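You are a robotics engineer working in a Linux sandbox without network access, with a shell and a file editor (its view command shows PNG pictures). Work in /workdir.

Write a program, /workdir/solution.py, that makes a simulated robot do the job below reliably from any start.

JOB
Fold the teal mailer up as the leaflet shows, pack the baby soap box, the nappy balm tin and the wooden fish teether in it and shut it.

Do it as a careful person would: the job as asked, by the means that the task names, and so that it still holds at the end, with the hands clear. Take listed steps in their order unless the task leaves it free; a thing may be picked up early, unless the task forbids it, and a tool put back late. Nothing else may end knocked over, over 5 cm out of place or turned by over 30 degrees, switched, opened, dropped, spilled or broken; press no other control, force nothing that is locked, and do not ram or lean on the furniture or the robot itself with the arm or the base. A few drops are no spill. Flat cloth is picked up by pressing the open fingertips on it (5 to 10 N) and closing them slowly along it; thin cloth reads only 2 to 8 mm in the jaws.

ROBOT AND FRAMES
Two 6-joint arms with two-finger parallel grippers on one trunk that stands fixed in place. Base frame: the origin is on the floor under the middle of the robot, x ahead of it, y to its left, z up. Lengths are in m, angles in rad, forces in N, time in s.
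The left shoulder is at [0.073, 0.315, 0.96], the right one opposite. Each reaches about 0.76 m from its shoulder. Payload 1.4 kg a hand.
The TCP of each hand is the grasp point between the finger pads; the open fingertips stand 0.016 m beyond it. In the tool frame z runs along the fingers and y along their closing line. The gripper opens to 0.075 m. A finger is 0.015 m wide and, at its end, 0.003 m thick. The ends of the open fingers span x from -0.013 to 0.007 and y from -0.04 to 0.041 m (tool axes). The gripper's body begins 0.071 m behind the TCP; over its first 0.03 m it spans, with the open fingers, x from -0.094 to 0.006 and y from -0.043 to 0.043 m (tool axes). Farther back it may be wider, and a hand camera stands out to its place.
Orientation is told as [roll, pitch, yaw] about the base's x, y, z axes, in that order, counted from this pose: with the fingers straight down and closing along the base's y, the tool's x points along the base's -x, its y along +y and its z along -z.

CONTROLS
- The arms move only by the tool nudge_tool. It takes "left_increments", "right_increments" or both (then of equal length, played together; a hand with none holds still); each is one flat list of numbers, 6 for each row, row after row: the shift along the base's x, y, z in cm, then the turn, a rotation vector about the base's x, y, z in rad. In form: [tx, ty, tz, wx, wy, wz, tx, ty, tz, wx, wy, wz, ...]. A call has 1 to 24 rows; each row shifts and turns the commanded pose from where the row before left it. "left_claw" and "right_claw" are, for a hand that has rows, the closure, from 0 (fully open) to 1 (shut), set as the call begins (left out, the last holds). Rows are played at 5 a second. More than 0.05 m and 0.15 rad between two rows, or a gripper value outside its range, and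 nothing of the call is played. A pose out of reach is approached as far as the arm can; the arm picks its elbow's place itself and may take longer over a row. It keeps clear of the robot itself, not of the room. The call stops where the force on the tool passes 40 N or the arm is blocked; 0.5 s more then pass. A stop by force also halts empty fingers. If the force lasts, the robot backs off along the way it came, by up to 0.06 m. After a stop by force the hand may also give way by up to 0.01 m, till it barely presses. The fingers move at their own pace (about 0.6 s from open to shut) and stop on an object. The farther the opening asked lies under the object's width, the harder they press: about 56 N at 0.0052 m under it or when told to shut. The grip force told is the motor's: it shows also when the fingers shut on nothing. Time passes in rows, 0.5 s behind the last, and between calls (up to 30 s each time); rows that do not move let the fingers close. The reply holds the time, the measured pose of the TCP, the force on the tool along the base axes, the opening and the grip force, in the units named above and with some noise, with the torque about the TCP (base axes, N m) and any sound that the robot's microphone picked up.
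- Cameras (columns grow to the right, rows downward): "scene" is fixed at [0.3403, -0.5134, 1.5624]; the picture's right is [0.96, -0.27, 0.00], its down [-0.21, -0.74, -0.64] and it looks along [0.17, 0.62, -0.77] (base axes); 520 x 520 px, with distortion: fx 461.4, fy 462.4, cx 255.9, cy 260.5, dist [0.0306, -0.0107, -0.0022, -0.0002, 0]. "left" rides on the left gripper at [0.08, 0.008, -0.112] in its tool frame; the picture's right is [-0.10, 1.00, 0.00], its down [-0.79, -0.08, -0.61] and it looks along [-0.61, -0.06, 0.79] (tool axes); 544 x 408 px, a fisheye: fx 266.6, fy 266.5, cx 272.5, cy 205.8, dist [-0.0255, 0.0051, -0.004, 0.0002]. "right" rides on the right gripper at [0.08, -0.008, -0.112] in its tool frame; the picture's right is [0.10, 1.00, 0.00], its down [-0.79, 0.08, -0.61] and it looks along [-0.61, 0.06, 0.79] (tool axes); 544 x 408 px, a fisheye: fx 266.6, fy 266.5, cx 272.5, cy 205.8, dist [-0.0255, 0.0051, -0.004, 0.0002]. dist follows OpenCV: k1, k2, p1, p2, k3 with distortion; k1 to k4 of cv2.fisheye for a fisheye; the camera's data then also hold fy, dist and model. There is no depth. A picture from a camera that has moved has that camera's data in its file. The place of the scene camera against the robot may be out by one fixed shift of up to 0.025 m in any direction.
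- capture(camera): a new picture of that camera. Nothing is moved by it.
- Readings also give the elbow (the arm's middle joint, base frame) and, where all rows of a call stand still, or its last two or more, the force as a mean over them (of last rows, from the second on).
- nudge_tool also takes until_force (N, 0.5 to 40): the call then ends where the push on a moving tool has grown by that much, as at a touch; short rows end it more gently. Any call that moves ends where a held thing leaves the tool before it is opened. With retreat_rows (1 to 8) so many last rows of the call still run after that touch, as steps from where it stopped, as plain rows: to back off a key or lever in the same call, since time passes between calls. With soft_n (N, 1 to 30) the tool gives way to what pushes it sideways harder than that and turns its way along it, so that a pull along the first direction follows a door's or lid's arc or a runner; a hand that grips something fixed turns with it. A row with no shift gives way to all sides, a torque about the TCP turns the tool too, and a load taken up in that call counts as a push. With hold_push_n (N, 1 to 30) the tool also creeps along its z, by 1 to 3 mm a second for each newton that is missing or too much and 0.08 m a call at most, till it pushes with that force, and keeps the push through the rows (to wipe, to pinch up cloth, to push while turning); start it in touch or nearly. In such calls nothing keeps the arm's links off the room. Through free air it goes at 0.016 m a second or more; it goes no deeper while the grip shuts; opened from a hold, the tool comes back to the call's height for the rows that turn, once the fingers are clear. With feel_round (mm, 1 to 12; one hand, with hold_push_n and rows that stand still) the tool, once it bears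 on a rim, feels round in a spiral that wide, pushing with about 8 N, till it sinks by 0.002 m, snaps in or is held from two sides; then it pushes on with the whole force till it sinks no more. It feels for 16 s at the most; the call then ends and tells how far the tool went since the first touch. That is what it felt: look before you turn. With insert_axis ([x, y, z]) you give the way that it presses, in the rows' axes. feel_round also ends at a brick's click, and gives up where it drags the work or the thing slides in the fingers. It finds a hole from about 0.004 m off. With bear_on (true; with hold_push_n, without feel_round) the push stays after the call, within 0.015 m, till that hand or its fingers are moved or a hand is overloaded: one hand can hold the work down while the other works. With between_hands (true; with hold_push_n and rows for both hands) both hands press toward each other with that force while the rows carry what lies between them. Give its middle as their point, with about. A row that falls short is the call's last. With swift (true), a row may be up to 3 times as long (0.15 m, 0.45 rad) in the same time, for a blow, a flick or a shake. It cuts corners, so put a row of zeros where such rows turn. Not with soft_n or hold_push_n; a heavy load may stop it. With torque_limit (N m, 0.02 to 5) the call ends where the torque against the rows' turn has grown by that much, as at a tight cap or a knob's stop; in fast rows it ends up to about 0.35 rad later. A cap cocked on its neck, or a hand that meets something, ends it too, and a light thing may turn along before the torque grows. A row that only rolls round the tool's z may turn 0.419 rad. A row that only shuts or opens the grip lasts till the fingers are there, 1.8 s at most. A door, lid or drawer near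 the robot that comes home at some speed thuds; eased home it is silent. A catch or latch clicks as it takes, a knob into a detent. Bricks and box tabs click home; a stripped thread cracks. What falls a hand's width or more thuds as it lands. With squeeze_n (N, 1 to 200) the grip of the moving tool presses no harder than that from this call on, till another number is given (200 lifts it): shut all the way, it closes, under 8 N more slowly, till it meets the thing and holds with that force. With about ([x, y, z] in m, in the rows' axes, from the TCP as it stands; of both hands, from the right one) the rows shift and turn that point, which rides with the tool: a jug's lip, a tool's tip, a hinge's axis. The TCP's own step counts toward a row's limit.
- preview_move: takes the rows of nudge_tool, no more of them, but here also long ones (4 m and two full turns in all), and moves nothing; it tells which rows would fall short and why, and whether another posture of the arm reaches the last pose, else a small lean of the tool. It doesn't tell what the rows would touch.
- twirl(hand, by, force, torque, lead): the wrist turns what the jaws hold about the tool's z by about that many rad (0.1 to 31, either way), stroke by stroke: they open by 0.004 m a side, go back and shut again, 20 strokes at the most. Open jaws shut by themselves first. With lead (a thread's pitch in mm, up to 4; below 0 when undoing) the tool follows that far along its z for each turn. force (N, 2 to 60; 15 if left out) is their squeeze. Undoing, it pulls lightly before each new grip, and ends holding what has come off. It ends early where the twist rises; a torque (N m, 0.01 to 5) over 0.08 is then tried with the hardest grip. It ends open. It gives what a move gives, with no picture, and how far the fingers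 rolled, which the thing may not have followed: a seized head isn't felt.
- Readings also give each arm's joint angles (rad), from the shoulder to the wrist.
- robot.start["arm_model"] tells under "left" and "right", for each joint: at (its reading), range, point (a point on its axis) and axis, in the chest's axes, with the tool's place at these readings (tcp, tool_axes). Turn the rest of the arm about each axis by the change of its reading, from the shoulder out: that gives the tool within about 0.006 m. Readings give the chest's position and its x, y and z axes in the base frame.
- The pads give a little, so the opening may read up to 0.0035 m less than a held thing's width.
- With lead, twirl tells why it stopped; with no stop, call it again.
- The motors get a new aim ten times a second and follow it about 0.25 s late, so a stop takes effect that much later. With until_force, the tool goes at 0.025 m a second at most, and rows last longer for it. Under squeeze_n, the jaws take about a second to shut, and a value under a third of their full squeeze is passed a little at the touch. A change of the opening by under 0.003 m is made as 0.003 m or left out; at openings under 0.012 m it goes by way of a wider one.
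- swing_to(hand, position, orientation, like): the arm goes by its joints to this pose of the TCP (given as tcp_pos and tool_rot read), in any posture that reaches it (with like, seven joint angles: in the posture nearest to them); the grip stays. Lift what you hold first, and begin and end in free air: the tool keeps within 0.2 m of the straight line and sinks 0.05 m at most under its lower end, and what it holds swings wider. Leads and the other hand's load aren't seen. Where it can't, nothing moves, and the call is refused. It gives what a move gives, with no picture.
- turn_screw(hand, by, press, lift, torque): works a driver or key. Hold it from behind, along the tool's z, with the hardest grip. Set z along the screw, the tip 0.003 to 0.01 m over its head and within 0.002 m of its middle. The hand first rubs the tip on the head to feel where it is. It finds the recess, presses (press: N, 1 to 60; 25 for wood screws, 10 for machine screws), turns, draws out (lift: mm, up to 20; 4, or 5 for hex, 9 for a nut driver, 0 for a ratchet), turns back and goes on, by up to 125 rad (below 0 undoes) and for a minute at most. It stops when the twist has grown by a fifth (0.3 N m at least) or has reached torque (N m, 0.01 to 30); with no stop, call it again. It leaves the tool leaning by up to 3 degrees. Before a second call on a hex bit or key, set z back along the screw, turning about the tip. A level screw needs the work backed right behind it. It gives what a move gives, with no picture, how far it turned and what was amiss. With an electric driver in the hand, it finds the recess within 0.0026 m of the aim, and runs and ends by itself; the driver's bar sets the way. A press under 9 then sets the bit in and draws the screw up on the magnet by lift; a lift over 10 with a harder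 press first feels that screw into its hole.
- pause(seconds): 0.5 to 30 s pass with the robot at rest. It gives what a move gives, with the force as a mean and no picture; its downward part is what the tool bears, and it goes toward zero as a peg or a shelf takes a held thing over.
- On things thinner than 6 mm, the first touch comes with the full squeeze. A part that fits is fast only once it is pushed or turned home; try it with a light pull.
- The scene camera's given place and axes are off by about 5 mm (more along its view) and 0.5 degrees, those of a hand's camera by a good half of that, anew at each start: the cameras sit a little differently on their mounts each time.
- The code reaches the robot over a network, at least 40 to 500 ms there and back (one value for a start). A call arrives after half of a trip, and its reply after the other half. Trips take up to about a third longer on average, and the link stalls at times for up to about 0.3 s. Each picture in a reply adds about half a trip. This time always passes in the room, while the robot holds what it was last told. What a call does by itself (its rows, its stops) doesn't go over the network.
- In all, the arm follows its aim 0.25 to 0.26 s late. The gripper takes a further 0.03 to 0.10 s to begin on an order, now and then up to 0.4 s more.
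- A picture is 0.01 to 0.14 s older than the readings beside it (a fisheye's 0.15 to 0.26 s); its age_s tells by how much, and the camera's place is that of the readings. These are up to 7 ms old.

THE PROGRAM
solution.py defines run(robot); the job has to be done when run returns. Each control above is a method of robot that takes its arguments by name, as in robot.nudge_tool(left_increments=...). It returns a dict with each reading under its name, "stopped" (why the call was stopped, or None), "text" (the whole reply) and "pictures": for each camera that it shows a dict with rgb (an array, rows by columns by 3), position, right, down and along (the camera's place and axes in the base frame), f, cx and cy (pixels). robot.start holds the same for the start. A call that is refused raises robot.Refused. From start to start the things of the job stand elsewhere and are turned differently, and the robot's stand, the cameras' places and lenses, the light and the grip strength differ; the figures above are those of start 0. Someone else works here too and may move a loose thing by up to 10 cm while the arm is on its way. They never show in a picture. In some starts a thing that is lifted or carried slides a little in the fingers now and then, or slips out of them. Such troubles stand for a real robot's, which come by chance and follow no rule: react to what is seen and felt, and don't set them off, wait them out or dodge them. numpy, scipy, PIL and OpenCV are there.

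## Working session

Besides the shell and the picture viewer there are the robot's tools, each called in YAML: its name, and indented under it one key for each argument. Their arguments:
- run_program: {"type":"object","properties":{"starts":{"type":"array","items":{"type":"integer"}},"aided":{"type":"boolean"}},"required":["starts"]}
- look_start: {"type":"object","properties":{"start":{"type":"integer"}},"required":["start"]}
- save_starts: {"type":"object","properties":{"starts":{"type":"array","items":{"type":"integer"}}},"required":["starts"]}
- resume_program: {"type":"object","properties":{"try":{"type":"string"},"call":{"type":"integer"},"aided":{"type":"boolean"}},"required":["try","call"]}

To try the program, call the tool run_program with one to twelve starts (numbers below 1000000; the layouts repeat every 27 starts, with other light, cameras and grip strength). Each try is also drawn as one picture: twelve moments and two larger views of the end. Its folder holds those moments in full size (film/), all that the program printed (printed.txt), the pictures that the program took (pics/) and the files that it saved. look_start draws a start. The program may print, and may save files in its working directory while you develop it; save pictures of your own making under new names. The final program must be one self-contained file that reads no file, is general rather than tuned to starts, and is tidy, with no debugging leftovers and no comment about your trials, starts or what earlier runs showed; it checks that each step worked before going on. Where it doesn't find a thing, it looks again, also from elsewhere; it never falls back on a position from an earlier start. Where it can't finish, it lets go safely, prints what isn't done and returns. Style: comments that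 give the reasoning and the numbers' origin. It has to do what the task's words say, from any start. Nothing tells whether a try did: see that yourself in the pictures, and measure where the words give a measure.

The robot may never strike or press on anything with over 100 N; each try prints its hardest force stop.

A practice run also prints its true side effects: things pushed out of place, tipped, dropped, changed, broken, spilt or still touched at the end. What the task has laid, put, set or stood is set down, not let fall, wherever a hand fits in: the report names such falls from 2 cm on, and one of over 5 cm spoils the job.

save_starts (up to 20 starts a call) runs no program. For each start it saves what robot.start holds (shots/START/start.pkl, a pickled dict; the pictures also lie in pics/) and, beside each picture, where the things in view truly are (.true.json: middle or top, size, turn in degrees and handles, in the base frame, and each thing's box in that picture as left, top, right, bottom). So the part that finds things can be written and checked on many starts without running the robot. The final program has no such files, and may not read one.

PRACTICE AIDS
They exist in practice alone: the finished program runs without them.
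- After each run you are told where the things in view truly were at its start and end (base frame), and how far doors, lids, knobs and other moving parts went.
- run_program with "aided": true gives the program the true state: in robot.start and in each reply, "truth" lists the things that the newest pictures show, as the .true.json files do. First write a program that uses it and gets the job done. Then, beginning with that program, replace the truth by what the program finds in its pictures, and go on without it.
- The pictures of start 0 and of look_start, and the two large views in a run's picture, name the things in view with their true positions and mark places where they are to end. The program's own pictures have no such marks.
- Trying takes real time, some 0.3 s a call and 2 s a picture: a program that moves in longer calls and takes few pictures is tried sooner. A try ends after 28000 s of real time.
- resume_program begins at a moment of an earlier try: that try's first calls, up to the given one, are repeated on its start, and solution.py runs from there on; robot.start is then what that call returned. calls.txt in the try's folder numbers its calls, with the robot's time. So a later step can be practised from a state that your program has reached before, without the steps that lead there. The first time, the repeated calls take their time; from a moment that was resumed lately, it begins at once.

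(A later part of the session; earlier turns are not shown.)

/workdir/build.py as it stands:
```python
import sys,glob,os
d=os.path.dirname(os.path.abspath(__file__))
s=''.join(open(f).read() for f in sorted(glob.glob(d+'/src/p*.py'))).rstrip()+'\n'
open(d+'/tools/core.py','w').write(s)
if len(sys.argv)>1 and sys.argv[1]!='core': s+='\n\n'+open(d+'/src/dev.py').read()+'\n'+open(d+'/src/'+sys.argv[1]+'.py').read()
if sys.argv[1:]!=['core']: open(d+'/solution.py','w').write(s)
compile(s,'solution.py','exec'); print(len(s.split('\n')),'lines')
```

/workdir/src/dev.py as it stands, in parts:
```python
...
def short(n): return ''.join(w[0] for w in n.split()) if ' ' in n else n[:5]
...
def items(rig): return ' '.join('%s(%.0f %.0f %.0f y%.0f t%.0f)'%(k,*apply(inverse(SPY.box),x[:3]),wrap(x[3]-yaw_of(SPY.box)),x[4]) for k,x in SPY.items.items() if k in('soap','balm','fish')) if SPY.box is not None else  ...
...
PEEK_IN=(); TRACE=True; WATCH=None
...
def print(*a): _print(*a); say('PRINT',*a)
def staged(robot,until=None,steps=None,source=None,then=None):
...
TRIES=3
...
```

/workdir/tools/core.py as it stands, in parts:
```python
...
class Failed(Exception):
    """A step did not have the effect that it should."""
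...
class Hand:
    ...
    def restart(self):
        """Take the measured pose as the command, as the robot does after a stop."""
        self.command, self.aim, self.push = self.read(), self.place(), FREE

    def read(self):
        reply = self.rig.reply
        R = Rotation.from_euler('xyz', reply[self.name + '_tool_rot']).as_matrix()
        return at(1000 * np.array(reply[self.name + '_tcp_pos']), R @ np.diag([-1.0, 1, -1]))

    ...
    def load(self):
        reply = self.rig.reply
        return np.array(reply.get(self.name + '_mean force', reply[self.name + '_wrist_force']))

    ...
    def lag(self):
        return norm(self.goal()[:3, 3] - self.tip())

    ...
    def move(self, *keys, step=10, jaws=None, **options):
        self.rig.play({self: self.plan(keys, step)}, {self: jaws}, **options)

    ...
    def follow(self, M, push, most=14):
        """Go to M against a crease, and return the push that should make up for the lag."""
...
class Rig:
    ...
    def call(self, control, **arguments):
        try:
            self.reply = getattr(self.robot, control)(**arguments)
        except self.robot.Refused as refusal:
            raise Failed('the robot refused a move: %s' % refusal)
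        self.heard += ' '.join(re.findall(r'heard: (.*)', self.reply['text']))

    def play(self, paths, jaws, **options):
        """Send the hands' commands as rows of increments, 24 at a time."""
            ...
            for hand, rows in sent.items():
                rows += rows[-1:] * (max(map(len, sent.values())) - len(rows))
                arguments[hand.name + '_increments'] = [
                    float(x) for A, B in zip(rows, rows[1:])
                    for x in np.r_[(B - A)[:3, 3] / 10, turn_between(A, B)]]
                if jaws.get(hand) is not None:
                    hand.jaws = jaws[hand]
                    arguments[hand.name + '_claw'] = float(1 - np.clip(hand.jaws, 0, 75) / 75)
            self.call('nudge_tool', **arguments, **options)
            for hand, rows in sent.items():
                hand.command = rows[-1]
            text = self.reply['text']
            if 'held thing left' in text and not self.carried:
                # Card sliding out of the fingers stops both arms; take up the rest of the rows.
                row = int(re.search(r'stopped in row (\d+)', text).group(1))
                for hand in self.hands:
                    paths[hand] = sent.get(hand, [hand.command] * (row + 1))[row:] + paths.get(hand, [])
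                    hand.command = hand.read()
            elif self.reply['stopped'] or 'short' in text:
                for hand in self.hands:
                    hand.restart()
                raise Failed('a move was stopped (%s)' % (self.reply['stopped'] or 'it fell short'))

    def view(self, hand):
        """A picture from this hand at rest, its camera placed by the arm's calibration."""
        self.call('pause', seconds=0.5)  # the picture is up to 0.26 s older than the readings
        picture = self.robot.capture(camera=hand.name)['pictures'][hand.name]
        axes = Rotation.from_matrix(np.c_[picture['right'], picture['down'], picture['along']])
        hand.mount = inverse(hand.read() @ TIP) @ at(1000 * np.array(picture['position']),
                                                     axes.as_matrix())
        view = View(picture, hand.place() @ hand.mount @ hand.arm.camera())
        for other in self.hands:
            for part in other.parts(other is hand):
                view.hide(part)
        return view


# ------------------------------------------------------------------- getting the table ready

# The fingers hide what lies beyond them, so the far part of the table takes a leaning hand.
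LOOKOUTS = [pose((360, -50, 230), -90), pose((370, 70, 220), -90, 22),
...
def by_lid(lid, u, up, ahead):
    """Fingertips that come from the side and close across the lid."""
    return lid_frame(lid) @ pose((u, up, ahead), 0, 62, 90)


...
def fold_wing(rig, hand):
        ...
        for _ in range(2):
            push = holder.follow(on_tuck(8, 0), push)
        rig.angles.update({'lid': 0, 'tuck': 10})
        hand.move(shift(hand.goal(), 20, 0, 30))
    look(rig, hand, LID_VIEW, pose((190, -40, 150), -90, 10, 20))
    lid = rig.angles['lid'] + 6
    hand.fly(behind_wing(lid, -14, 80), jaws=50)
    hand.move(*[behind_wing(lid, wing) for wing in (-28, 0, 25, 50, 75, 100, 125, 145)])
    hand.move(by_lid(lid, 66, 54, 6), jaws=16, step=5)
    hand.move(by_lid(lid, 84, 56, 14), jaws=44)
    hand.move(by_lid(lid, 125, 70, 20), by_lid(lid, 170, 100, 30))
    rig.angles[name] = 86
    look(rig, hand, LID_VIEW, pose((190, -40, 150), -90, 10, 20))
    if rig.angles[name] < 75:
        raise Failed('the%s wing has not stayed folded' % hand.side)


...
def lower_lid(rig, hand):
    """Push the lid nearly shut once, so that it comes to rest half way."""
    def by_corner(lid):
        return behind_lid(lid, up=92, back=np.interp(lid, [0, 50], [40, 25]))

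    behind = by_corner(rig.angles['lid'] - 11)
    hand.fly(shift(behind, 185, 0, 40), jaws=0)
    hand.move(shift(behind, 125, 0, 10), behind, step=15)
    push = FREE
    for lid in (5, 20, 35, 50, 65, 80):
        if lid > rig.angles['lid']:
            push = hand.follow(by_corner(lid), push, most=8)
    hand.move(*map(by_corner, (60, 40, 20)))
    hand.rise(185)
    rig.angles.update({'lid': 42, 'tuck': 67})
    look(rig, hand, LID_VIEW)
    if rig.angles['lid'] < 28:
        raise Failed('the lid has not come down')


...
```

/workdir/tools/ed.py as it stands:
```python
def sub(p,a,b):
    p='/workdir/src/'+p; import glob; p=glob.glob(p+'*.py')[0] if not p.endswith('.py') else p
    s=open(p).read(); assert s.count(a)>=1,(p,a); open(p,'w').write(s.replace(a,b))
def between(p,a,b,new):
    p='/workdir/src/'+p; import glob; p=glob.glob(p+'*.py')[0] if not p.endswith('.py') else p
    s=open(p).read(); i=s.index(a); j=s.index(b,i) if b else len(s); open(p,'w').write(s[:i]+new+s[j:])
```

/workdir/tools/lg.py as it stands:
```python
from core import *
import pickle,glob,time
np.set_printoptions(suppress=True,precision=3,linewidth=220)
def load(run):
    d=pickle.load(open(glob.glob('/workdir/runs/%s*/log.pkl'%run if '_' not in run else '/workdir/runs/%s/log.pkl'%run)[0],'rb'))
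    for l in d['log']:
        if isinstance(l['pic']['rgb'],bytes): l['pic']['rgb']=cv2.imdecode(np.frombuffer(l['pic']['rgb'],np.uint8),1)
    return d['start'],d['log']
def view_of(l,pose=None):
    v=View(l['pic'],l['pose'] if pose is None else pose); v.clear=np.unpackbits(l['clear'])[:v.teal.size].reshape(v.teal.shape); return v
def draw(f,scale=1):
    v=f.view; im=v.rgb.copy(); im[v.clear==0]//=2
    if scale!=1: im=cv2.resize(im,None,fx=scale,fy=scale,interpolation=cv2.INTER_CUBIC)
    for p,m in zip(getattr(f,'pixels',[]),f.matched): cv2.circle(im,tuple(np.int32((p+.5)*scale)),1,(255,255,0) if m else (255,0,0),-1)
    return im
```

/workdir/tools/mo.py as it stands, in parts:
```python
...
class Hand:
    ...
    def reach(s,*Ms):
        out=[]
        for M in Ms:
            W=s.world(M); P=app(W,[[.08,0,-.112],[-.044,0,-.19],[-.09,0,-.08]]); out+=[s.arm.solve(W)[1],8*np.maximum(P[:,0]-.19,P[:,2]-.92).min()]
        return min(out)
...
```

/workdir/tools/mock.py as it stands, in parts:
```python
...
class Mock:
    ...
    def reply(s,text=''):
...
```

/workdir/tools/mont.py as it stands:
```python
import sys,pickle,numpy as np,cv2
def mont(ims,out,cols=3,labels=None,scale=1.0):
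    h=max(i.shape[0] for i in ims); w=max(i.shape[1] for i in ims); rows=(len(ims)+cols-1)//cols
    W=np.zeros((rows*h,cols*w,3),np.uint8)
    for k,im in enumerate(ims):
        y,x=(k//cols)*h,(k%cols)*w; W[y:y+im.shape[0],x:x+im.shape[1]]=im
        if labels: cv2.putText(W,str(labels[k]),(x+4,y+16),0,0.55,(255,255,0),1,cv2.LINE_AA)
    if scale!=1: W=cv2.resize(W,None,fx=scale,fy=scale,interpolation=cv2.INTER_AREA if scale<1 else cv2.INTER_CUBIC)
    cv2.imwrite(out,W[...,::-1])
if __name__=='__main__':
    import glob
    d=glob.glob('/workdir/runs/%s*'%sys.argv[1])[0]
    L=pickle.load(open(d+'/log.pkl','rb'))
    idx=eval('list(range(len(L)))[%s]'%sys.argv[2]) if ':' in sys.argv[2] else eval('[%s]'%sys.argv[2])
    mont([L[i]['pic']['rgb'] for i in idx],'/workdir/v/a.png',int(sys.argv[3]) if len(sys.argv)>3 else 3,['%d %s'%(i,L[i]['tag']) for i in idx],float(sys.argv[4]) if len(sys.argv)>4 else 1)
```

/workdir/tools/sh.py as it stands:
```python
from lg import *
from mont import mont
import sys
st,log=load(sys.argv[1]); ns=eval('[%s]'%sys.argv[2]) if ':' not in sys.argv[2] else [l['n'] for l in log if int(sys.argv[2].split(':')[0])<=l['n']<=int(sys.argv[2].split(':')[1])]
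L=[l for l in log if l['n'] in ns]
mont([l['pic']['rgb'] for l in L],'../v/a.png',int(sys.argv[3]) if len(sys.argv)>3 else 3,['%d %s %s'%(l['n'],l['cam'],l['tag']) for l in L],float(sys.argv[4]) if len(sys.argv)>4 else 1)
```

```bash
cd /workdir/tools && python3 sh.py 118_start30 791,793,795,797 2 1.6 && ls ../runs/118_start30/pics | tail -5
```

```text
Traceback (most recent call last):
  File "/workdir/tools/sh.py", line 6, in <module>
    mont([l['pic']['rgb'] for l in L],'../v/a.png',int(sys.argv[3]) if len(sys.argv)>3 else 3,['%d %s %s'%(l['n'],l['cam'],l['tag']) for l in L],float(sys.argv[4]) if len(sys.argv)>4 else 1)
    ~~~~^^^^^^^^^^^^^^^^^^^^^^^^^^^^^^^^^^^^^^^^^^^^^^^^^^^^^^^^^^^^^^^^^^^^^^^^^^^^^^^^^^^^^^^^^^^^^^^^^^^^^^^^^^^^^^^^^^^^^^^^^^^^^^^^^^^^^^^^^^^^^^^^^^^^^^^^^^^^^^^^^^^^^^^^^^^^^^^^^^^^^^
  File "/workdir/tools/mont.py", line 3, in mont
    h=max(i.shape[0] for i in ims); w=max(i.shape[1] for i in ims); rows=(len(ims)+cols-1)//cols
ValueError: max() iterable argument is empty
```

View /workdir/v/a.png

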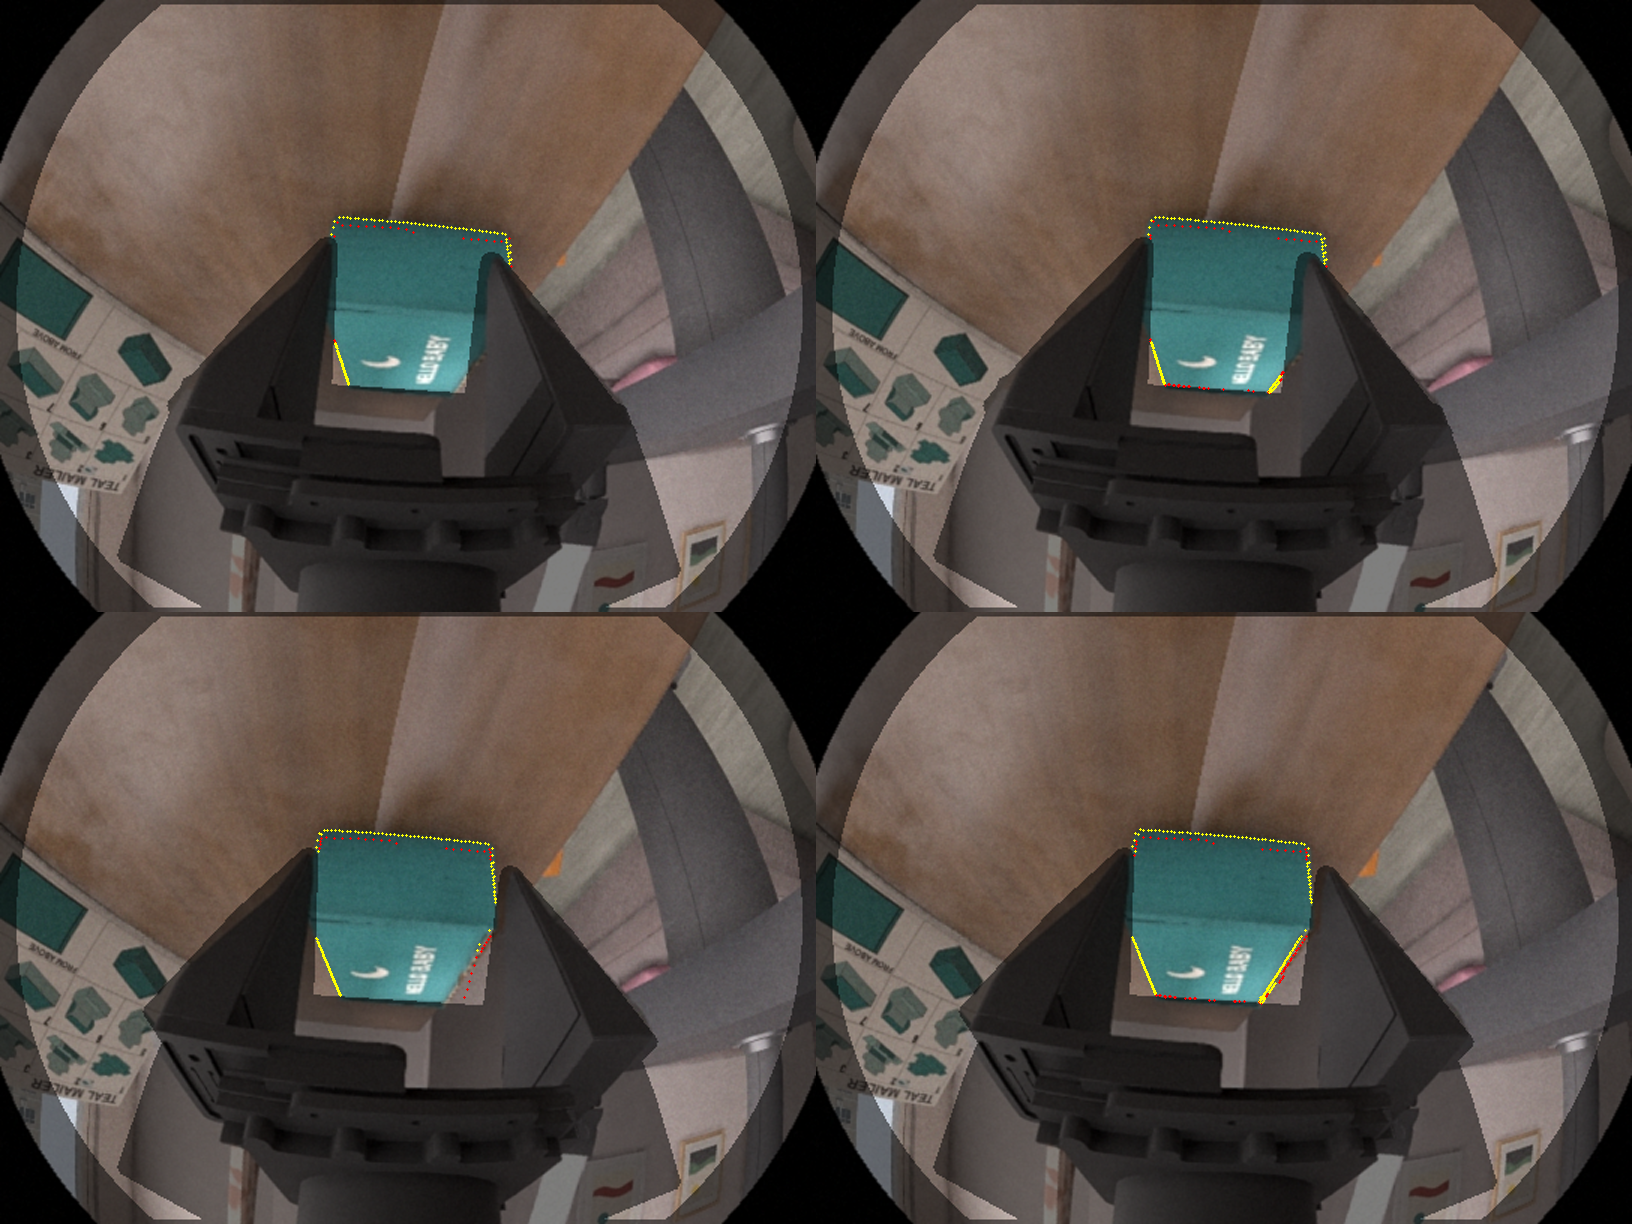

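```bash
cd /workdir/tools && python3 - <<'E'
import pickle,cv2,numpy as np
L=pickle.load(open('../runs/118_start30/log.pkl','rb'))['log']
ims=[]
for l in L:
    if l['n'] in (788,790,792,794):
        im=cv2.imdecode(np.frombuffer(l['pic']['rgb'],np.uint8),1)[...,::-1]
        ims.append(cv2.resize(im[150:400,130:400],None,fx=2.4,fy=2.4,interpolation=cv2.INTER_CUBIC))
cv2.imwrite('../v/a.png',np.vstack([np.hstack(ims[:2]),np.hstack(ims[2:])]))
E
```

```text
(no output)
```

View /workdir/v/a.png

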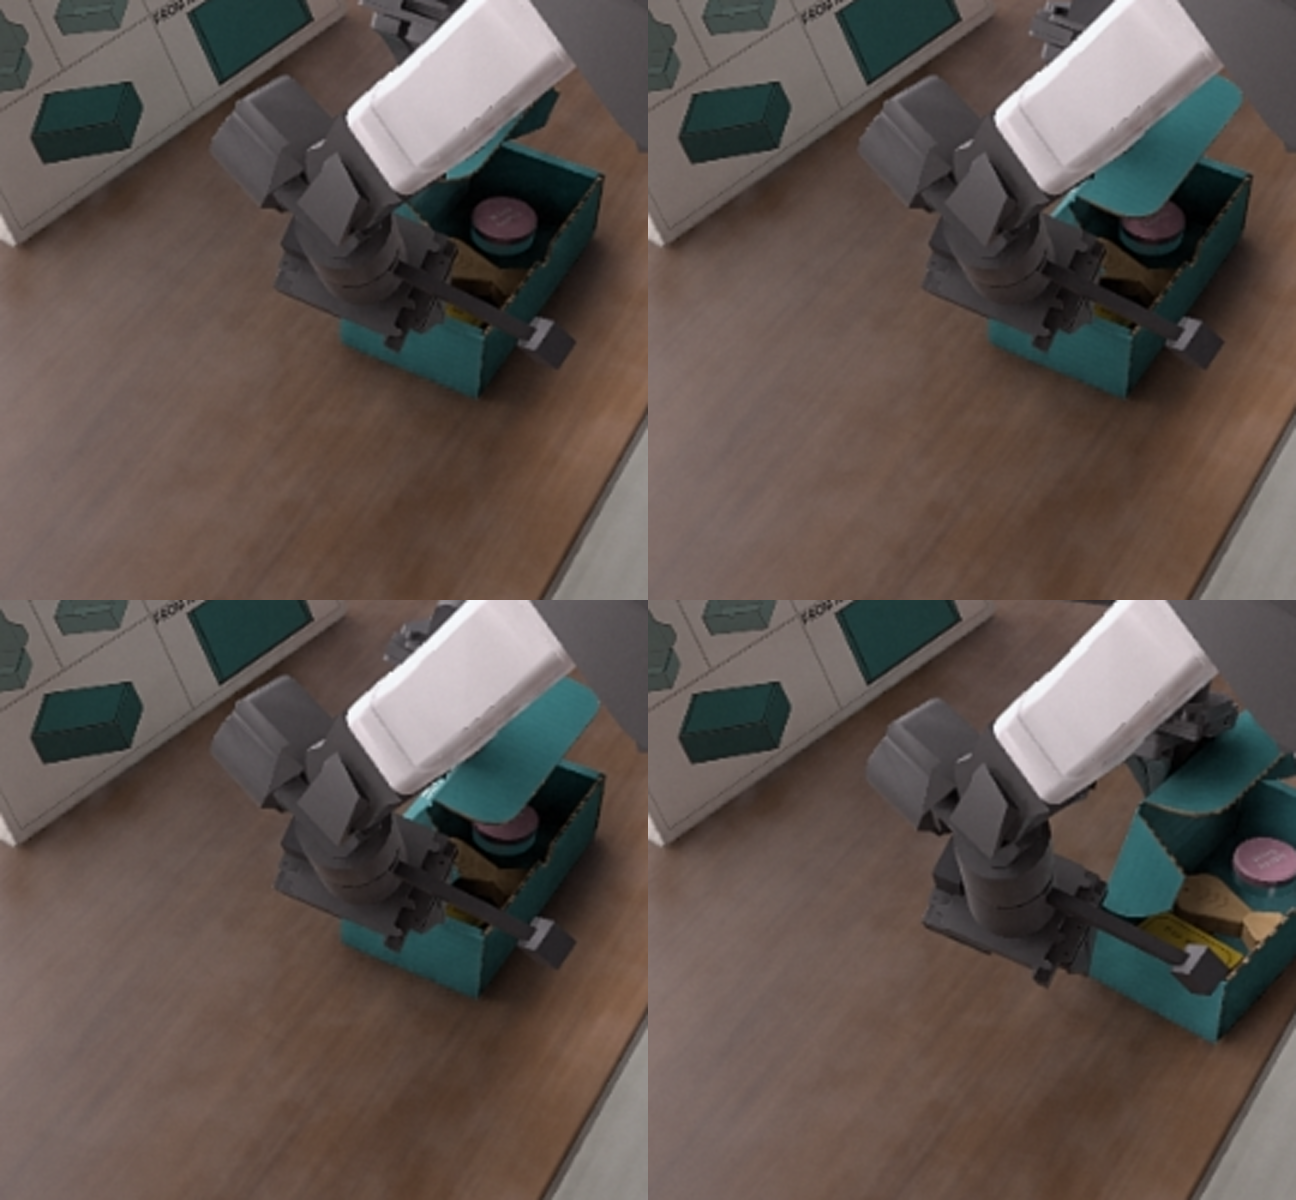

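```bash
cd /workdir/tools && python3 - <<'E'
import pickle,cv2,numpy as np,glob
for r in sorted(glob.glob('../runs/118_start*'))+sorted(glob.glob('../runs/11[4-7]_start*')):
    try: L=pickle.load(open(r+'/log.pkl','rb'))['log']
    except Exception as e: continue
    print(r)
    k=0
    for l in L:
        if l['tag'].startswith('lower_lid:') and k<(7 if '118_start30' not in r else 20):
            k+=1
            if k<3 and '118_start30' not in r: continue
            a=l['ang']; print('  ',l['n'],' '.join('%s=%.1f%s'%(''.join(w[0] for w in n.split()) if ' ' in n else n,a[n],'' if n in l['seen'] else '?') for n in ('back','lid','wing left','outer left','top left','inner left','wing right','outer right','top right','inner right')))
E
```

```text
../runs/118_start27
   647 back=91.1 lid=0.3 wl=82.1 ol=90.4 tl=93.2 il=86.1 wr=85.7 or=89.5? tr=93.4 ir=85.9
   649 back=91.3 lid=13.0 wl=82.1 ol=90.4 tl=93.2 il=86.1 wr=85.6 or=89.5? tr=93.4 ir=85.9
   651 back=91.3 lid=27.8 wl=84.1 ol=90.4 tl=93.2 il=86.1 wr=85.6 or=89.5? tr=93.4 ir=85.9
   653 back=91.3 lid=30.4 wl=85.7 ol=90.4 tl=94.2 il=85.7 wr=85.6 or=89.5? tr=93.4 ir=85.9
   655 back=91.3 lid=66.0 wl=88.5 ol=90.3 tl=94.3 il=85.6 wr=88.3 or=89.5? tr=93.4 ir=85.9
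../runs/118_start28
   738 back=91.0 lid=1.0 wl=83.0 ol=90.4 tl=91.3 il=88.0 wr=85.8 or=89.5? tr=92.7 ir=86.6
   740 back=91.3 lid=13.1 wl=83.0 ol=90.4 tl=91.3 il=88.0 wr=85.8 or=89.5? tr=92.7 ir=86.6
   742 back=91.3 lid=27.4 wl=84.0 ol=90.4 tl=91.3 il=88.0 wr=85.8 or=89.5? tr=92.7 ir=86.6
   744 back=91.3 lid=30.8 wl=85.9 ol=90.4 tl=94.2 il=86.3 wr=85.8 or=89.5? tr=92.7 ir=86.6
   746 back=91.3 lid=66.8 wl=88.4 ol=90.4 tl=94.2 il=86.3 wr=88.3 or=89.5? tr=92.7 ir=86.6
../runs/118_start29
   622 back=91.3 lid=0.3 wl=85.3 ol=90.4 tl=92.1 il=87.2 wr=84.1 or=89.5? tr=92.9 ir=86.4
   624 back=91.3 lid=14.0 wl=85.3 ol=90.4 tl=92.1 il=87.2 wr=84.1 or=89.5? tr=92.9 ir=86.4
   626 back=91.3 lid=28.0 wl=85.3 ol=90.4 tl=92.1 il=87.2 wr=84.1 or=89.5? tr=92.9 ir=86.4
   628 back=91.3 lid=31.0 wl=86.0 ol=90.4 tl=94.2 il=86.2 wr=84.1 or=89.5? tr=92.9 ir=86.4
   630 back=91.3 lid=65.8 wl=88.3 ol=90.3 tl=94.2 il=86.2 wr=88.3 or=89.5? tr=92.9 ir=86.4
../runs/118_start30
   782 back=90.4 lid=-10.8 wl=83.0 ol=89.9 tl=93.1 il=86.2 wr=85.1 or=89.5 tr=93.5 ir=85.7?
   784 back=90.4 lid=-10.8 wl=82.9 ol=89.9 tl=93.1 il=86.2 wr=85.1 or=89.5? tr=93.5 ir=85.8
   786 back=91.2 lid=-0.3 wl=82.9 ol=89.8 tl=93.1 il=86.2 wr=85.1 or=89.5? tr=93.5 ir=85.8
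   788 back=91.3 lid=13.2 wl=82.9 ol=89.8 tl=93.1 il=86.2 wr=85.1 or=89.5? tr=93.5 ir=85.8
   790 back=91.3 lid=28.1 wl=82.9 ol=89.8 tl=93.1 il=86.2 wr=85.1 or=89.5? tr=93.5 ir=85.8
   792 back=91.3 lid=30.5 wl=83.8 ol=89.8 tl=94.7 il=85.7 wr=85.1 or=89.5? tr=93.5 ir=85.8
   794 back=91.3 lid=11.6 wl=83.0 ol=89.6 tl=94.9 il=85.5 wr=84.9 or=89.5? tr=93.5 ir=85.8
   796 back=91.3 lid=13.7 wl=83.0 ol=89.5 tl=93.7 il=85.6 wr=84.9 or=89.5? tr=93.5 ir=85.8
   798 back=91.3 lid=4.6 wl=83.0 ol=89.5 tl=93.7 il=85.6 wr=84.9 or=89.5? tr=93.5 ir=85.8
   800 back=91.3 lid=4.6 wl=83.0 ol=89.5 tl=93.7 il=85.6 wr=84.9 or=89.5? tr=93.5 ir=85.8
   865 back=90.4 lid=-0.5 wl=82.9 ol=90.4 tl=93.5 il=85.8 wr=84.9 or=89.5? tr=93.5 ir=85.8?
   867 back=90.4 lid=-0.5 wl=82.9 ol=90.4 tl=93.5 il=85.8 wr=84.9 or=89.5? tr=93.4 ir=85.8?
   869 back=90.4 lid=2.8 wl=82.9 ol=90.4 tl=93.5 il=85.8 wr=84.9 or=89.5? tr=93.4 ir=85.8?
   871 back=91.0 lid=14.2 wl=82.9 ol=90.4 tl=93.5 il=85.8 wr=84.9 or=89.5? tr=93.4 ir=85.8?
   873 back=91.3 lid=28.1 wl=84.2 ol=90.4 tl=93.5 il=85.8 wr=84.9 or=89.5? tr=93.4 ir=85.8?
   875 back=91.3 lid=30.6 wl=85.8 ol=90.4 tl=94.2 il=85.4 wr=84.9 or=89.5? tr=93.4 ir=85.8?
   877 back=91.3 lid=66.8 wl=88.6 ol=90.3 tl=94.2 il=85.4 wr=88.3 or=89.5? tr=93.4 ir=85.8?
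   879 back=91.3 lid=79.5 wl=88.6 ol=90.3 tl=94.2 il=85.4 wr=88.7 or=89.5? tr=93.4 ir=85.8?
   881 back=91.1 lid=42.6 wl=88.4 ol=90.3 tl=94.2 il=85.4 wr=87.5 or=89.5? tr=93.4 ir=85.8?
   883 back=91.0 lid=42.6 wl=88.4 ol=90.3 tl=94.2 il=85.4 wr=87.5 or=89.5? tr=93.4 ir=85.8?
../runs/118_start31
../runs/118_start32
   635 back=91.0 lid=0.4 wl=84.2 ol=90.4 tl=92.7 il=86.6 wr=86.3 or=89.5? tr=93.0 ir=86.3
   637 back=91.3 lid=13.5 wl=84.2 ol=90.4 tl=92.7 il=86.6 wr=86.3 or=89.5? tr=93.0 ir=86.3
   639 back=91.3 lid=27.9 wl=84.1 ol=90.4 tl=92.7 il=86.6 wr=86.2 or=89.5? tr=93.0 ir=86.3
   641 back=91.3 lid=30.7 wl=85.8 ol=90.4 tl=94.3 il=86.1 wr=86.2 or=89.5? tr=93.0 ir=86.3
   643 back=91.3 lid=68.4 wl=88.4 ol=90.3 tl=94.3 il=86.1 wr=88.4 or=89.5? tr=93.0 ir=86.3
../runs/114_start26
../runs/115_start26
../runs/116_start15
   786 back=91.1 lid=0.3 wl=84.3 ol=90.4 tl=81.7 il=97.5 wr=84.7 or=89.5? tr=93.6 ir=85.7
   788 back=91.3 lid=12.6 wl=84.3 ol=90.4 tl=81.7 il=97.5 wr=84.7 or=89.5? tr=93.6 ir=85.7
   790 back=91.3 lid=26.5 wl=85.8 ol=90.4 tl=81.7 il=97.5 wr=84.7 or=89.5? tr=93.6 ir=85.7
   792 back=91.3 lid=37.1 wl=88.2 ol=90.4 tl=81.7 il=97.5 wr=86.7 or=89.5? tr=93.6 ir=85.7
   794 back=91.3 lid=60.5 wl=88.8 ol=90.4 tl=81.7 il=97.5 wr=88.2 or=89.5? tr=93.6 ir=85.7
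../runs/117_start15
   784 back=91.1 lid=-0.1 wl=84.3 ol=90.4 tl=81.7 il=97.5 wr=84.7 or=89.5? tr=93.6 ir=85.7
   786 back=91.3 lid=13.3 wl=84.3 ol=90.4 tl=81.7 il=97.5 wr=84.7 or=89.5? tr=93.6 ir=85.7
   788 back=91.3 lid=27.6 wl=86.3 ol=90.4 tl=81.7 il=97.5 wr=84.7 or=89.5? tr=93.6 ir=85.7
   790 back=91.3 lid=40.9 wl=88.5 ol=90.4 tl=81.7 il=97.5 wr=87.3 or=89.5? tr=93.6 ir=85.7
   792 back=91.3 lid=61.4 wl=88.8 ol=90.4 tl=81.7 il=97.5 wr=88.2 or=89.5? tr=93.6 ir=85.7
```

```bash
cd /workdir && cat src/x_r.py src/x_p.py src/x_all.py; grep "====" runs/118_start30/log.txt; cat tools/ed.py; cat l.sh c.sh; sed -n 236,246p runs/118_start30/log.txt | cut -c1-200
```

```text
ORACLE=False; PEEK_IN=('roll',); TRIES=1; WATCH=[n+s for n in ('outer','top','inner') for s in(' left',' right')]+['back']
def run(robot):
    staged(robot,until='fold_ears_right')
ORACLE=False; PEEK_IN=(); TRIES=6; WATCH=None
def run(robot):
    staged(robot,until='pack_tin')
ORACLE=False; PEEK_IN=("roll","shut"); TRIES=3; WATCH=[n+s for n in ('outer','top','inner') for s in(' left',' right')]+['back']
def run(robot): staged(robot)
==== calibrate at call 0, t=0, real 0
==== slide_blank at call 59, t=98, real 48
==== lift_wing at call 253, t=358, real 184
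==== raise_back at call 293, t=411, real 215
==== raise_front at call 330, t=458, real 252
==== fold_ears_left at call 362, t=516, real 307
==== roll_side_left at call 386, t=565, real 366
==== fold_ears_right at call 456, t=631, real 463
==== roll_side_right at call 494, t=693, real 526
==== pack_soap at call 571, t=768, real 627
==== pack_tin at call 628, t=842, real 668
==== pack_fish at call 669, t=891, real 696
==== fold_wing_right at call 699, t=932, real 720
==== fold_wing_left at call 735, t=990, real 771
==== fold_tuck at call 761, t=1036, real 811
==== shut_lid at call 780, t=1071, real 846
def sub(p,a,b):
    p='/workdir/src/'+p; import glob; p=glob.glob(p+'*.py')[0] if not p.endswith('.py') else p
    s=open(p).read(); assert s.count(a)>=1,(p,a); open(p,'w').write(s.replace(a,b))
def between(p,a,b,new):
    p='/workdir/src/'+p; import glob; p=glob.glob(p+'*.py')[0] if not p.endswith('.py') else p
    s=open(p).read(); i=s.index(a); j=s.index(b,i) if b else len(s); open(p,'w').write(s[:i]+new+s[j:])
#!/bin/bash
# l.sh [n lines] [run]: tail of the newest run's logs
r=${2:-$(ls runs | sort -n | tail -1 | cut -d_ -f1)}
for d in runs/${r}_*; do echo "--- $d"; grep -v "^ *File\|Traceback\|^    [a-z~^]" $d/log.txt | tail -${1:-25} | cut -c1-${3:-190}; done
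#!/bin/bash
# c.sh run_start [n]: closing trace
sed -n '/==== fold_tuck/,$p' runs/$1/log.txt | grep -v "^ *File\|Traceback\|^    [a-z~^]\|let_go\|relax\|lower_lid:\|fold_tuck:\|pinch_tuck:" | sed 's/  */ /g; s/?//g; s/ w[lr]=8[4-9]//g; s/lag //; s/stopped in row.*left the tool.*/slip/' | cut -c1-150 | head -${2:-50}
  #584 pick:1127 l [398  -7   6] lag [-1  1 -1] F [ 1 -1  1] op 75.1 
  #585 pick:1129 l [398  -7   6] lag [-1  1 -1] F [ 0 -1  1] op 47.3 
#585 picked baby soap box 47.3
   ! 586 stopped in row 2 (left hand): the held thing left the tool; the commanded pose is now the measured one
  #586 put_in:1638 l [398  -7  34] lag [0 0 0] F [ 0  1 -2] op 30.7 
PRINT pack: a move was stopped (stopped in row 2 (left hand): the held thing left the tool; the commanded pose is now the measured one); trying again
  #587 relax:857 l [397  -6  35] lag [1 0 0] F [-1 -1  0] op 4.3 
  #588 let_go:1902 l [397  -6  35] lag [ 1 -1 -1] F [0 0 0] op 29.6 
  #589 let_go:1903 l [397 -28  79] lag [ 1 -2  0] F [ 1  3 -2] op 29.6 
  #590 relax:857 r [318 -43 204] lag [-1 -1 -1] F [-1 -3  0] op 0.0 
  #591 let_go:1902 r [318 -43 204] lag [-1 -2 -1] F [ 0 -1  0] op 24.9 
```

```bash
cd /workdir && python3 - <<'E'
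import sys; sys.path.insert(0,'tools')
from ed import *
between('p4',"            self.call('nudge_tool', **arguments, **options)","    def view(self, hand):",'''            self.call('nudge_tool', **arguments, **options)
            for hand, rows in self.unplayed(sent).items():
                paths[hand] = rows + paths.get(hand, [])

    def unplayed(self, sent):
        """Note what the last call has made of the hands' commands; return the rows still to play."""
        text, stopped = self.reply['text'], self.reply['stopped']
        # Card sliding out of the fingers stops both arms, which does no harm.
        slip = re.search(r'stopped in row (\\d+).*held thing left', text)
        if slip and not self.carried:
            for hand in self.hands:
                sent.setdefault(hand, [hand.command] * (int(slip[1]) + 1))
                hand.command = hand.read()
            return {hand: rows[int(slip[1]):] for hand, rows in sent.items()}
        if stopped:
            for hand in self.hands:
                hand.restart()
            raise Failed('a move was stopped (%s)' % stopped)
        # A row that falls short ends the call, and only that hand's command changes.
        shorts = re.findall(r'(left|right) hand out of reach.*?row (\\d+).*?([\\d.]+) m and ([\\d.]+) rad', text)
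        last = min([int(short[1]) for short in shorts] + [max(map(len, sent.values())) - 1])
        for hand, rows in sent.items():
            hand.command = rows[last]
        for name, _, metres, rad in shorts:
            hand = getattr(self, name)
            hand.command = hand.read()
            if float(metres) > 0.012 or float(rad) > 0.15:
                hand.restart()
                raise Failed('a pose is out of the reach of the %s arm' % name)
        return {hand: rows[last + 1:] for hand, rows in sent.items()}

''')
sub('p8',"by_lid(lid, 66, 54, 6), jaws=16","by_lid(lid, 66, 54, 5), jaws=12")
sub('p8',"rig.angles[name] = 86","rig.angles[name] = 89")
between('p8',"            push = hand.follow(by_corner(lid), push, most=8)","    hand.move(*map(by_corner, (60","""            push = hand.follow(by_corner(lid), push, most=8)
            if hand.lag() > 18:  # more would only slide the mailer
                raise Failed('a wing has caught on a side wall')
""")
E
cat > src/x_w.py <<'E'
ORACLE=False; PEEK_IN=("fold_wing","shut"); TRIES=3; WATCH=None
def run(robot): staged(robot)
E
python3 build.py x_w; grep -n "" runs/118_start30/calls.txt | sed -n 698,701p
```

```text
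2116 lines
698:698 931.1 s capture
699:699 932.5 s pause
700:700 934.3 s nudge_tool
701:701 935.5 s pause
```

resume_program:
  try: "118_start30"
  call: 699
  aided: true

```text
start 30: the program ran to its end; ended at 1171 s after 189 calls; force stops 0; side effects: none; picture: runs/120_start30/film.png
truly, at the start (base frame, m): teal mailer middle [0.425, -0.005, 0.741], turned -33.0 degrees; baby soap box middle [0.639, 0.298, 0.749], turned 55.0 degrees; teal mailer inside top [0.427, -0.002, 0.743], turned -33.0 degrees; nappy balm tin middle [0.313, 0.283, 0.749], turned 126.0 degrees; wooden fish teether middle [0.446, -0.379, 0.749], turned -23.0 degrees; teal mailer front wall middle [0.38, -0.074, 0.741], turned to 0.0 degrees (shut 90.0, open 0.0); teal mailer left front ear middle [0.277, -0.005, 0.741], turned to -0.0 degrees (shut 90.0, open 0.0); teal mailer left inner wall middle [0.26, 0.103, 0.741], turned to 0.0 degrees (shut 90.0, open 0.0); teal mailer left wall top middle [0.287, 0.085, 0.741], turned to 0.0 degrees (shut 90.0, open 0.0); teal mailer left back ear middle [0.366, 0.131, 0.741], turned to 0.0 degrees (shut 90.0, open 0.0); teal mailer left outer wall middle [0.314, 0.068, 0.741], turned to -0.0 degrees (shut 90.0, open 0.0); teal mailer right front ear middle [0.484, -0.141, 0.741], turned to -0.0 degrees (shut 90.0, open 0.0); teal mailer left lid wing middle [0.421, 0.195, 0.741], turned to 0.0 degrees (shut 90.0, open 0.0); teal mailer right outer wall middle [0.536, -0.077, 0.741], turned to -0.0 degrees (shut 90.0, open 0.0); teal mailer back wall middle [0.47, 0.065, 0.741], turned to -0.0 degrees (shut 90.0, open 0.0); teal mailer right wall top middle [0.563, -0.095, 0.741], turned to 0.0 degrees (shut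 90.0, open 0.0)
truly, at the end (base frame, m): teal mailer middle [0.414, -0.012, 0.741], turned -91.0 degrees; baby soap box middle [0.42, 0.046, 0.752], turned -5.0 degrees; teal mailer inside top [0.418, -0.012, 0.743], turned -91.0 degrees; nappy balm tin middle [0.418, -0.074, 0.752], turned 67.0 degrees; wooden fish teether middle [0.419, -0.012, 0.752], turned 0.0 degrees; teal mailer right wall top middle [0.412, -0.112, 0.799], turned to 93.2 degrees (shut 90.0, open 0.0); teal mailer right outer wall middle [0.412, -0.115, 0.771], turned to 89.5 degrees (shut 90.0, open 0.0); teal mailer right lid wing middle [0.413, -0.104, 0.776], turned to 88.9 degrees (shut 90.0, open 0.0); teal mailer right inner wall middle [0.412, -0.108, 0.771], turned to 86.1 degrees (shut 90.0, open 0.0); teal mailer left wall top middle [0.415, 0.088, 0.799], turned to 93.1 degrees (shut 90.0, open 0.0); teal mailer left outer wall middle [0.415, 0.092, 0.771], turned to 89.5 degrees (shut 90.0, open 0.0); teal mailer left inner wall middle [0.415, 0.085, 0.771], turned to 86.2 degrees (shut 90.0, open 0.0); teal mailer left lid wing middle [0.415, 0.081, 0.776], turned to 88.9 degrees (shut 90.0, open 0.0); teal mailer lid middle [0.414, -0.012, 0.797], turned to 91.2 degrees (shut 90.0, open 0.0); teal mailer front wall middle [0.359, -0.011, 0.77], turned to 89.1 degrees (shut 90.0, open 0.0); teal mailer tuck flap middle [0.362, -0.011, 0.769], turned to 88.4 degrees (shut 90.0, open 0.0)
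truly, parts that move: teal mailer front wall turns from 90 (shut) to 0 (open) degrees: 0 at the start, 0 to 116.7 on the way, 89.1 at the end; teal mailer left front ear turns from 90 (shut) to 0 (open) degrees: -0 at the start, -0 to 161 on the way, 89.5 at the end; teal mailer left inner wall turns from 90 (shut) to 0 (open) degrees: 0 at the start, 0 to 110.9 on the way, 86.2 at the end; teal mailer left wall top turns from 90 (shut) to 0 (open) degrees: 0 at the start, 0 to 95 on the way, 93.1 at the end; teal mailer left back ear turns from 90 (shut) to 0 (open) degrees: 0 at the start, -39.8 to 165.1 on the way, 89.5 at the end; teal mailer left outer wall turns from 90 (shut) to 0 (open) degrees: -0 at the start, -0 to 90.5 on the way, 89.5 at the end; teal mailer right front ear turns from 90 (shut) to 0 (open) degrees: -0 at the start, -0 to 172 on the way, 89.5 at the end; teal mailer left lid wing turns from 90 (shut) to 0 (open) degrees: 0 at the start, 0 to 166.5 on the way, 88.9 at the end
ok 888
```

```bash
cd /workdir && grep -v "pinch_tuck\|relax" runs/120_start30/log.txt | sed 's/  */ /g; s/?//g; s/lag //' | cut -c1-170 | head -90
```

```text
resume 0.0011146748404804294
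==== fold_wing_right at call 699, t=932, real 0
#702 look hold_side right 298/346 err (-1 2 -0.6) moved (-2 0 -0.2) back 89/89 lid -29/-29 tuck -1/0 wr 10/10 wl 0/1 | off: 
#711 touch right [ 98.4 -21.8 62.3] F [ 0. 3. 19.]
 #725 fold_wing:1765 l [ 25 55 180] [ 0 -14 -5] F [0 6 3] op 2.9 tuck=13 lid=-4 wr=-8 box(-1 -2 -0.5)
 #727 fold_wing:1765 l [ 25 48 177] [ 0 -7 -2] F [1 2 1] op 2.9 tuck=11 wr=-13 box(-1 -2 -0.5)
 #729 fold_wing:1767 r [118 -23 93] [ 0 -1 0] F [-1 2 -3] op 0.0 tuck=10 wr=2 box(-1 -2 -0.5)
#732 look fold_wing right 316/366 err (-2 2 -0.4) moved (-3 0 -0.8) back 89/91 lid 2/-1 tuck 10/10 wr 6/2 wl 1/1 | off: 
 #735 fold_wing:1770 r [169 95 124] [ 0 -1 -1] F [-2 -4 0] op 50.5 tuck=10 wr=2 box(2 -3 0.5)
 #737 fold_wing:1771 r [ 65 44 116] [-2 5 1] F [ 1 -5 1] op 50.5 tuck=9 wr=139 box(2 -3 0.5)
 #739 fold_wing:1772 r [ 65 46 115] [ 1 -3 -3] F [-1 3 0] op 11.9 tuck=7 wr=169 box(3 -3 0.5)
 #741 fold_wing:1773 r [ 86 35 113] [-2 -1 0] F [ 0 1 -1] op 43.8 tuck=7 wr=114 box(3 -3 0.5)
 #743 fold_wing:1774 r [170 12 154] [0 0 1] F [-1 1 -2] op 43.8 tuck=7 wr=88 box(3 -4 0.8)
#746 look fold_wing right 352/399 err (-4 2 -0.5) moved (-1 -2 0.3) back 91/91 lid 1/1 tuck 6/7 wr 86/88 wl 0/1 | off: 
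==== fold_wing_left at call 748, t=993, real 67
 #752 fold_wing:1755 l [ 22 46 178] [-1 -2 -1] F [1 0 0] op 29.9 tuck=13 lid=-9 wr=88 box(4 -10 0.5)
 #754 fold_wing:1755 l [ 56 38 236] [ 0 -2 1] F [-2 4 2] op 29.9 tuck=14 lid=-9 wr=88 box(4 -10 0.5)
 #756 fold_wing:1760 l [335 -62 200] [ 0 -1 0] F [1 3 2] op 29.9 tuck=14 lid=-9 wr=88 box(4 -10 0.4)
#771 look fold_wing left 275/327 err (2 3 0.4) moved (3 1 0.5) back 90/91 lid -9/-11 tuck 19/18 wr 87/88 wl 1/1 | off: 
 #774 fold_wing:1770 l [170 104 113] [-1 2 1] F [-1 -5 0] op 49.9 tuck=18 lid=-11 wr=88 box(-2 -3 -0.4)
 #776 fold_wing:1771 l [ 64 55 117] [-1 5 1] F [ 2 -3 1] op 49.9 wl=142 tuck=18 lid=-11 wr=88 box(-1 -7 0.4)
 #778 fold_wing:1772 l [ 64 56 115] [ 2 -2 -2] F [-2 -2 0] op 12.2 wl=166 tuck=14 lid=-7 wr=88 box(-2 -0 0.4)
 #780 fold_wing:1773 l [ 85 45 113] [-1 0 3] F [ 0 3 -1] op 44.1 wl=114 tuck=14 lid=-7 wr=88 box(-2 -0 0.4)
 #782 fold_wing:1774 l [169 29 158] [1 2 3] F [0 2 0] op 44.1 wl=87 tuck=14 lid=-7 wr=88 box(-2 -0 0.1)
#785 look fold_wing left 278/326 err (2 2 0.2) moved (-0 1 0.3) back 89/91 lid -5/-7 tuck 16/15 wr 87/88 wl 87/87 | off: 
==== fold_tuck at call 787, t=1043, real 120
#790 look hold_side left 259/301 err (-0 3 0.2) moved (-2 1 -0.0) back 89/91 lid -5/-7 tuck 14/15 wr 87/88 wl 87/87 | off: 
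#798 touch left [100.2 -24.1 63.2] F [ 2. 1. 22.]
 #799 fold_tuck:1787 r [ 25 128 128] [ 0 -1 -4] F [ 1 -3 2] op 2.0 
 #800 fold_tuck:1788 r [ 25 48 169] [ 0 -2 -1] F [-2 2 1] op 2.0 
 #801 fold_tuck:1789 r [ 25 47 169] [ 0 -1 -1] F [-1 1 -1] op 30.2 
 #802 fold_tuck:1789 r [ 59 -10 191] [ 1 -1 -1] F [ 0 0 -2] op 30.2 
#805 look fold_tuck right 267/319 err (-2 3 -0.6) moved (-2 1 -0.2) back 92/90 lid -9/-10 tuck 67/66 wr 85/88 wl 89/87 | off: 
==== shut_lid at call 807, t=1078, real 161
 #809 lower_lid:1823 r [155 91 185] [ 0 0 -1] F [ 0 -5 -1] op 0.0 wl=87 tuck=66 lid=-10 wr=88 box(2 -3 0.6)
 #811 lower_lid:1824 r [-30 89 144] [0 2 0] F [ 3 -6 -2] op 0.0 wl=87 tuck=66 lid=-10 wr=88 box(2 -3 0.7)
 #813 lower_lid:1828 r [-30 54 150] [ 0 -3 2] F [-1 2 -1] op 0.0 wl=87 tuck=66 wr=88 box(2 -3 0.7)
 #815 lower_lid:1828 r [-31 32 148] [ 1 -4 -1] F [-1 4 1] op 0.0 wl=87 tuck=66 lid=13 wr=88 box(2 -3 0.6)
 #817 lower_lid:1828 r [-31 9 138] [ 1 -3 -1] F [ 3 -1 -1] op 0.0 wl=87 tuck=66 lid=28 wr=88 box(2 -4 0.4)
 #819 lower_lid:1828 r [-32 -9 123] [ 2 -3 -1] F [ 3 -2 0] op 0.0 wl=89 tuck=66 lid=43 wr=88 box(2 -4 0.4)
 #821 lower_lid:1828 r [-32 -23 104] [ 2 -3 -2] F [-2 4 1] op 0.0 wl=89 tuck=66 lid=60 wr=88 box(2 -4 0.4)
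 #823 lower_lid:1828 r [-31 -36 82] [ 1 1 -2] F [0 2 3] op 0.0 wl=89 tuck=66 lid=76 wr=89 box(2 -4 0.4)
 #825 lower_lid:1831 r [-30 28 148] [ 0 -1 -1] F [-1 -1 1] op 0.0 wl=88 tuck=66 lid=40 wr=88 box(2 -4 0.4)
 #827 lower_lid:1832 r [-30 29 182] [ 0 -1 3] F [ 0 -1 -2] op 0.0 wl=88 tuck=66 lid=40 wr=88 box(2 -4 0.4)
#830 look lower_lid right 316/348 err (-1 4 -0.4) moved (1 0 0.2) back 92/91 lid 37/40 tuck 68/66 wr 86/88 wl 89/88 | off: 
 #833 tuck_in:1843 r [-27 -19 173] [-3 2 1] F [ 4 -4 -1] op 74.8 wl=88 tuck=66 lid=40 wr=88 box(1 -4 0.2)
 #835 tuck_in:1844 r [-29 -18 129] [-1 1 0] F [-2 2 2] op 75.1 wl=88 tuck=68 lid=41 wr=88 box(1 -4 0.2)
 #837 tuck_in:1849 r [-28 -17 113] [-2 4 2] F [-2 2 1] op 70.2 wl=89 tuck=85 lid=46 wr=88 box(1 -4 0.2)
 #839 tuck_in:1849 r [-29 -14 108] [-1 4 1] F [-4 3 2] op 62.3 wl=89 tuck=100 lid=49 wr=88 box(1 -4 0.2)
 #841 tuck_in:1849 r [-27 -10 105] [-3 4 2] F [-2 1 2] op 54.5 wl=89 tuck=115 lid=49 wr=88 box(1 -4 0.2)
 #843 tuck_in:1849 r [-28 -10 104] [-2 5 2] F [-1 -1 2] op 44.7 wl=89 tuck=124 lid=50 wr=88 box(1 -4 0.4)
 #845 tuck_in:1850 r [-28 -13 101] [-2 4 3] F [-1 0 1] op 34.8 wl=89 tuck=128 lid=51 wr=88 box(1 -3 0.7)
 #847 tuck_in:1851 r [-30 -12 101] [0 1 0] F [ 0 0 -1] op 26.4 wl=89 tuck=141 lid=50 wr=88 box(1 -3 0.7)
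#849 look tuck_in right 105/133 err (-6 4 -0.6) moved (-5 0 0.0) back 92/90 lid 49/50 tuck 128/141 wr 86/88 wl 89/89 | off: 
 #852 tuck_in:1854 r [-27 -25 74] [-3 2 2] F [ 1 -2 3] op 26.4 wl=89 tuck=141 lid=72 wr=88 box(6 -3 0.6)
 #854 tuck_in:1858 r [-26 -26 74] [-4 0 2] F [ 2 -1 1] op 33.3 wl=89 tuck=130 lid=70 wr=88 box(6 -3 0.6)
 #856 tuck_in:1858 r [-27 -27 75] [-3 0 1] F [ 1 -1 2] op 36.5 wl=89 tuck=116 lid=67 wr=88 box(6 -3 0.6)
 #858 tuck_in:1859 r [-30 -33 79] [ 0 -8 -3] F [2 0 2] op 52.5 wl=89 tuck=105 lid=64 wr=88 box(6 -3 0.6)
 #860 tuck_in:1860 r [-30 -39 79] [ 0 -8 -2] F [ 3 -2 2] op 60.6 wl=89 tuck=103 lid=71 wr=88 box(6 -3 0.6)
 #864 shut_lid:1882 l [ 94 -26 65] [ 0 1 -1] F [ 0 0 -1] op 0.0 wl=88 tuck=103 lid=71 wr=88 box(6 -3 0.6)
 #866 shut_lid:1882 l [129 -35 110] [ 0 -1 2] F [ 0 2 -2] op 0.0 wl=88 tuck=103 lid=71 wr=88 box(6 -3 0.6)
 #868 shut_lid:1883 l [128 -36 129] [1 0 1] F [ 0 0 -2] op 0.0 wl=88 tuck=103 lid=71 wr=88 box(6 -3 0.6)
 #870 shut_lid:1883 l [334 -59 200] [1 1 0] F [-1 -4 -1] op 0.0 wl=88 tuck=103 lid=71 wr=88 box(6 -4 1.0)
 #872 shut_lid:1887 r [-30 -41 75] [ 0 -8 -1] F [0 3 4] op 60.6 wl=89 tuck=101 lid=76 wr=89 box(6 -4 1.0)
 #874 shut_lid:1887 r [-31 -42 66] [ 1 -8 -2] F [1 1 5] op 60.6 wl=89 tuck=94 lid=86 wr=89 box(6 -4 1.0)
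 #876 shut_lid:1887 r [-28 -45 61] [-2 -5 2] F [-2 1 8] op 60.6 wl=89 tuck=89 lid=91 wr=89 box(7 -4 1.2)
 #878 see_lid:1865 r [-29 -49 163] [-1 -1 2] F [ 1 -1 -1] op 60.3 wl=89 tuck=88 lid=91 wr=89 box(7 -5 1.0)
 #880 see_lid:1866 r [ 63 98 165] [-3 2 0] F [ 2 -5 -1] op 0.0 wl=89 tuck=88 lid=91 wr=89 box(7 -4 0.6)
#883 look see_lid right 319/423 err (-2 -2 -0.0) moved (5 -6 0.6) | off: 
 #886 see_lid:1869 r [ 56 107 182] [ 0 -1 3] F [ 1 -1 -1] op 0.0 wl=89 tuck=88 lid=91 wr=89 box(2 2 0.0)
#886 see_lid 89 true 91
 #888 shut_lid:1893 r [319 -36 198] [ 2 -1 2] F [ 0 0 -1] op 0.0 wl=89 tuck=88 lid=91 wr=89 box(2 2 0.3)
PRINT ok 888
```

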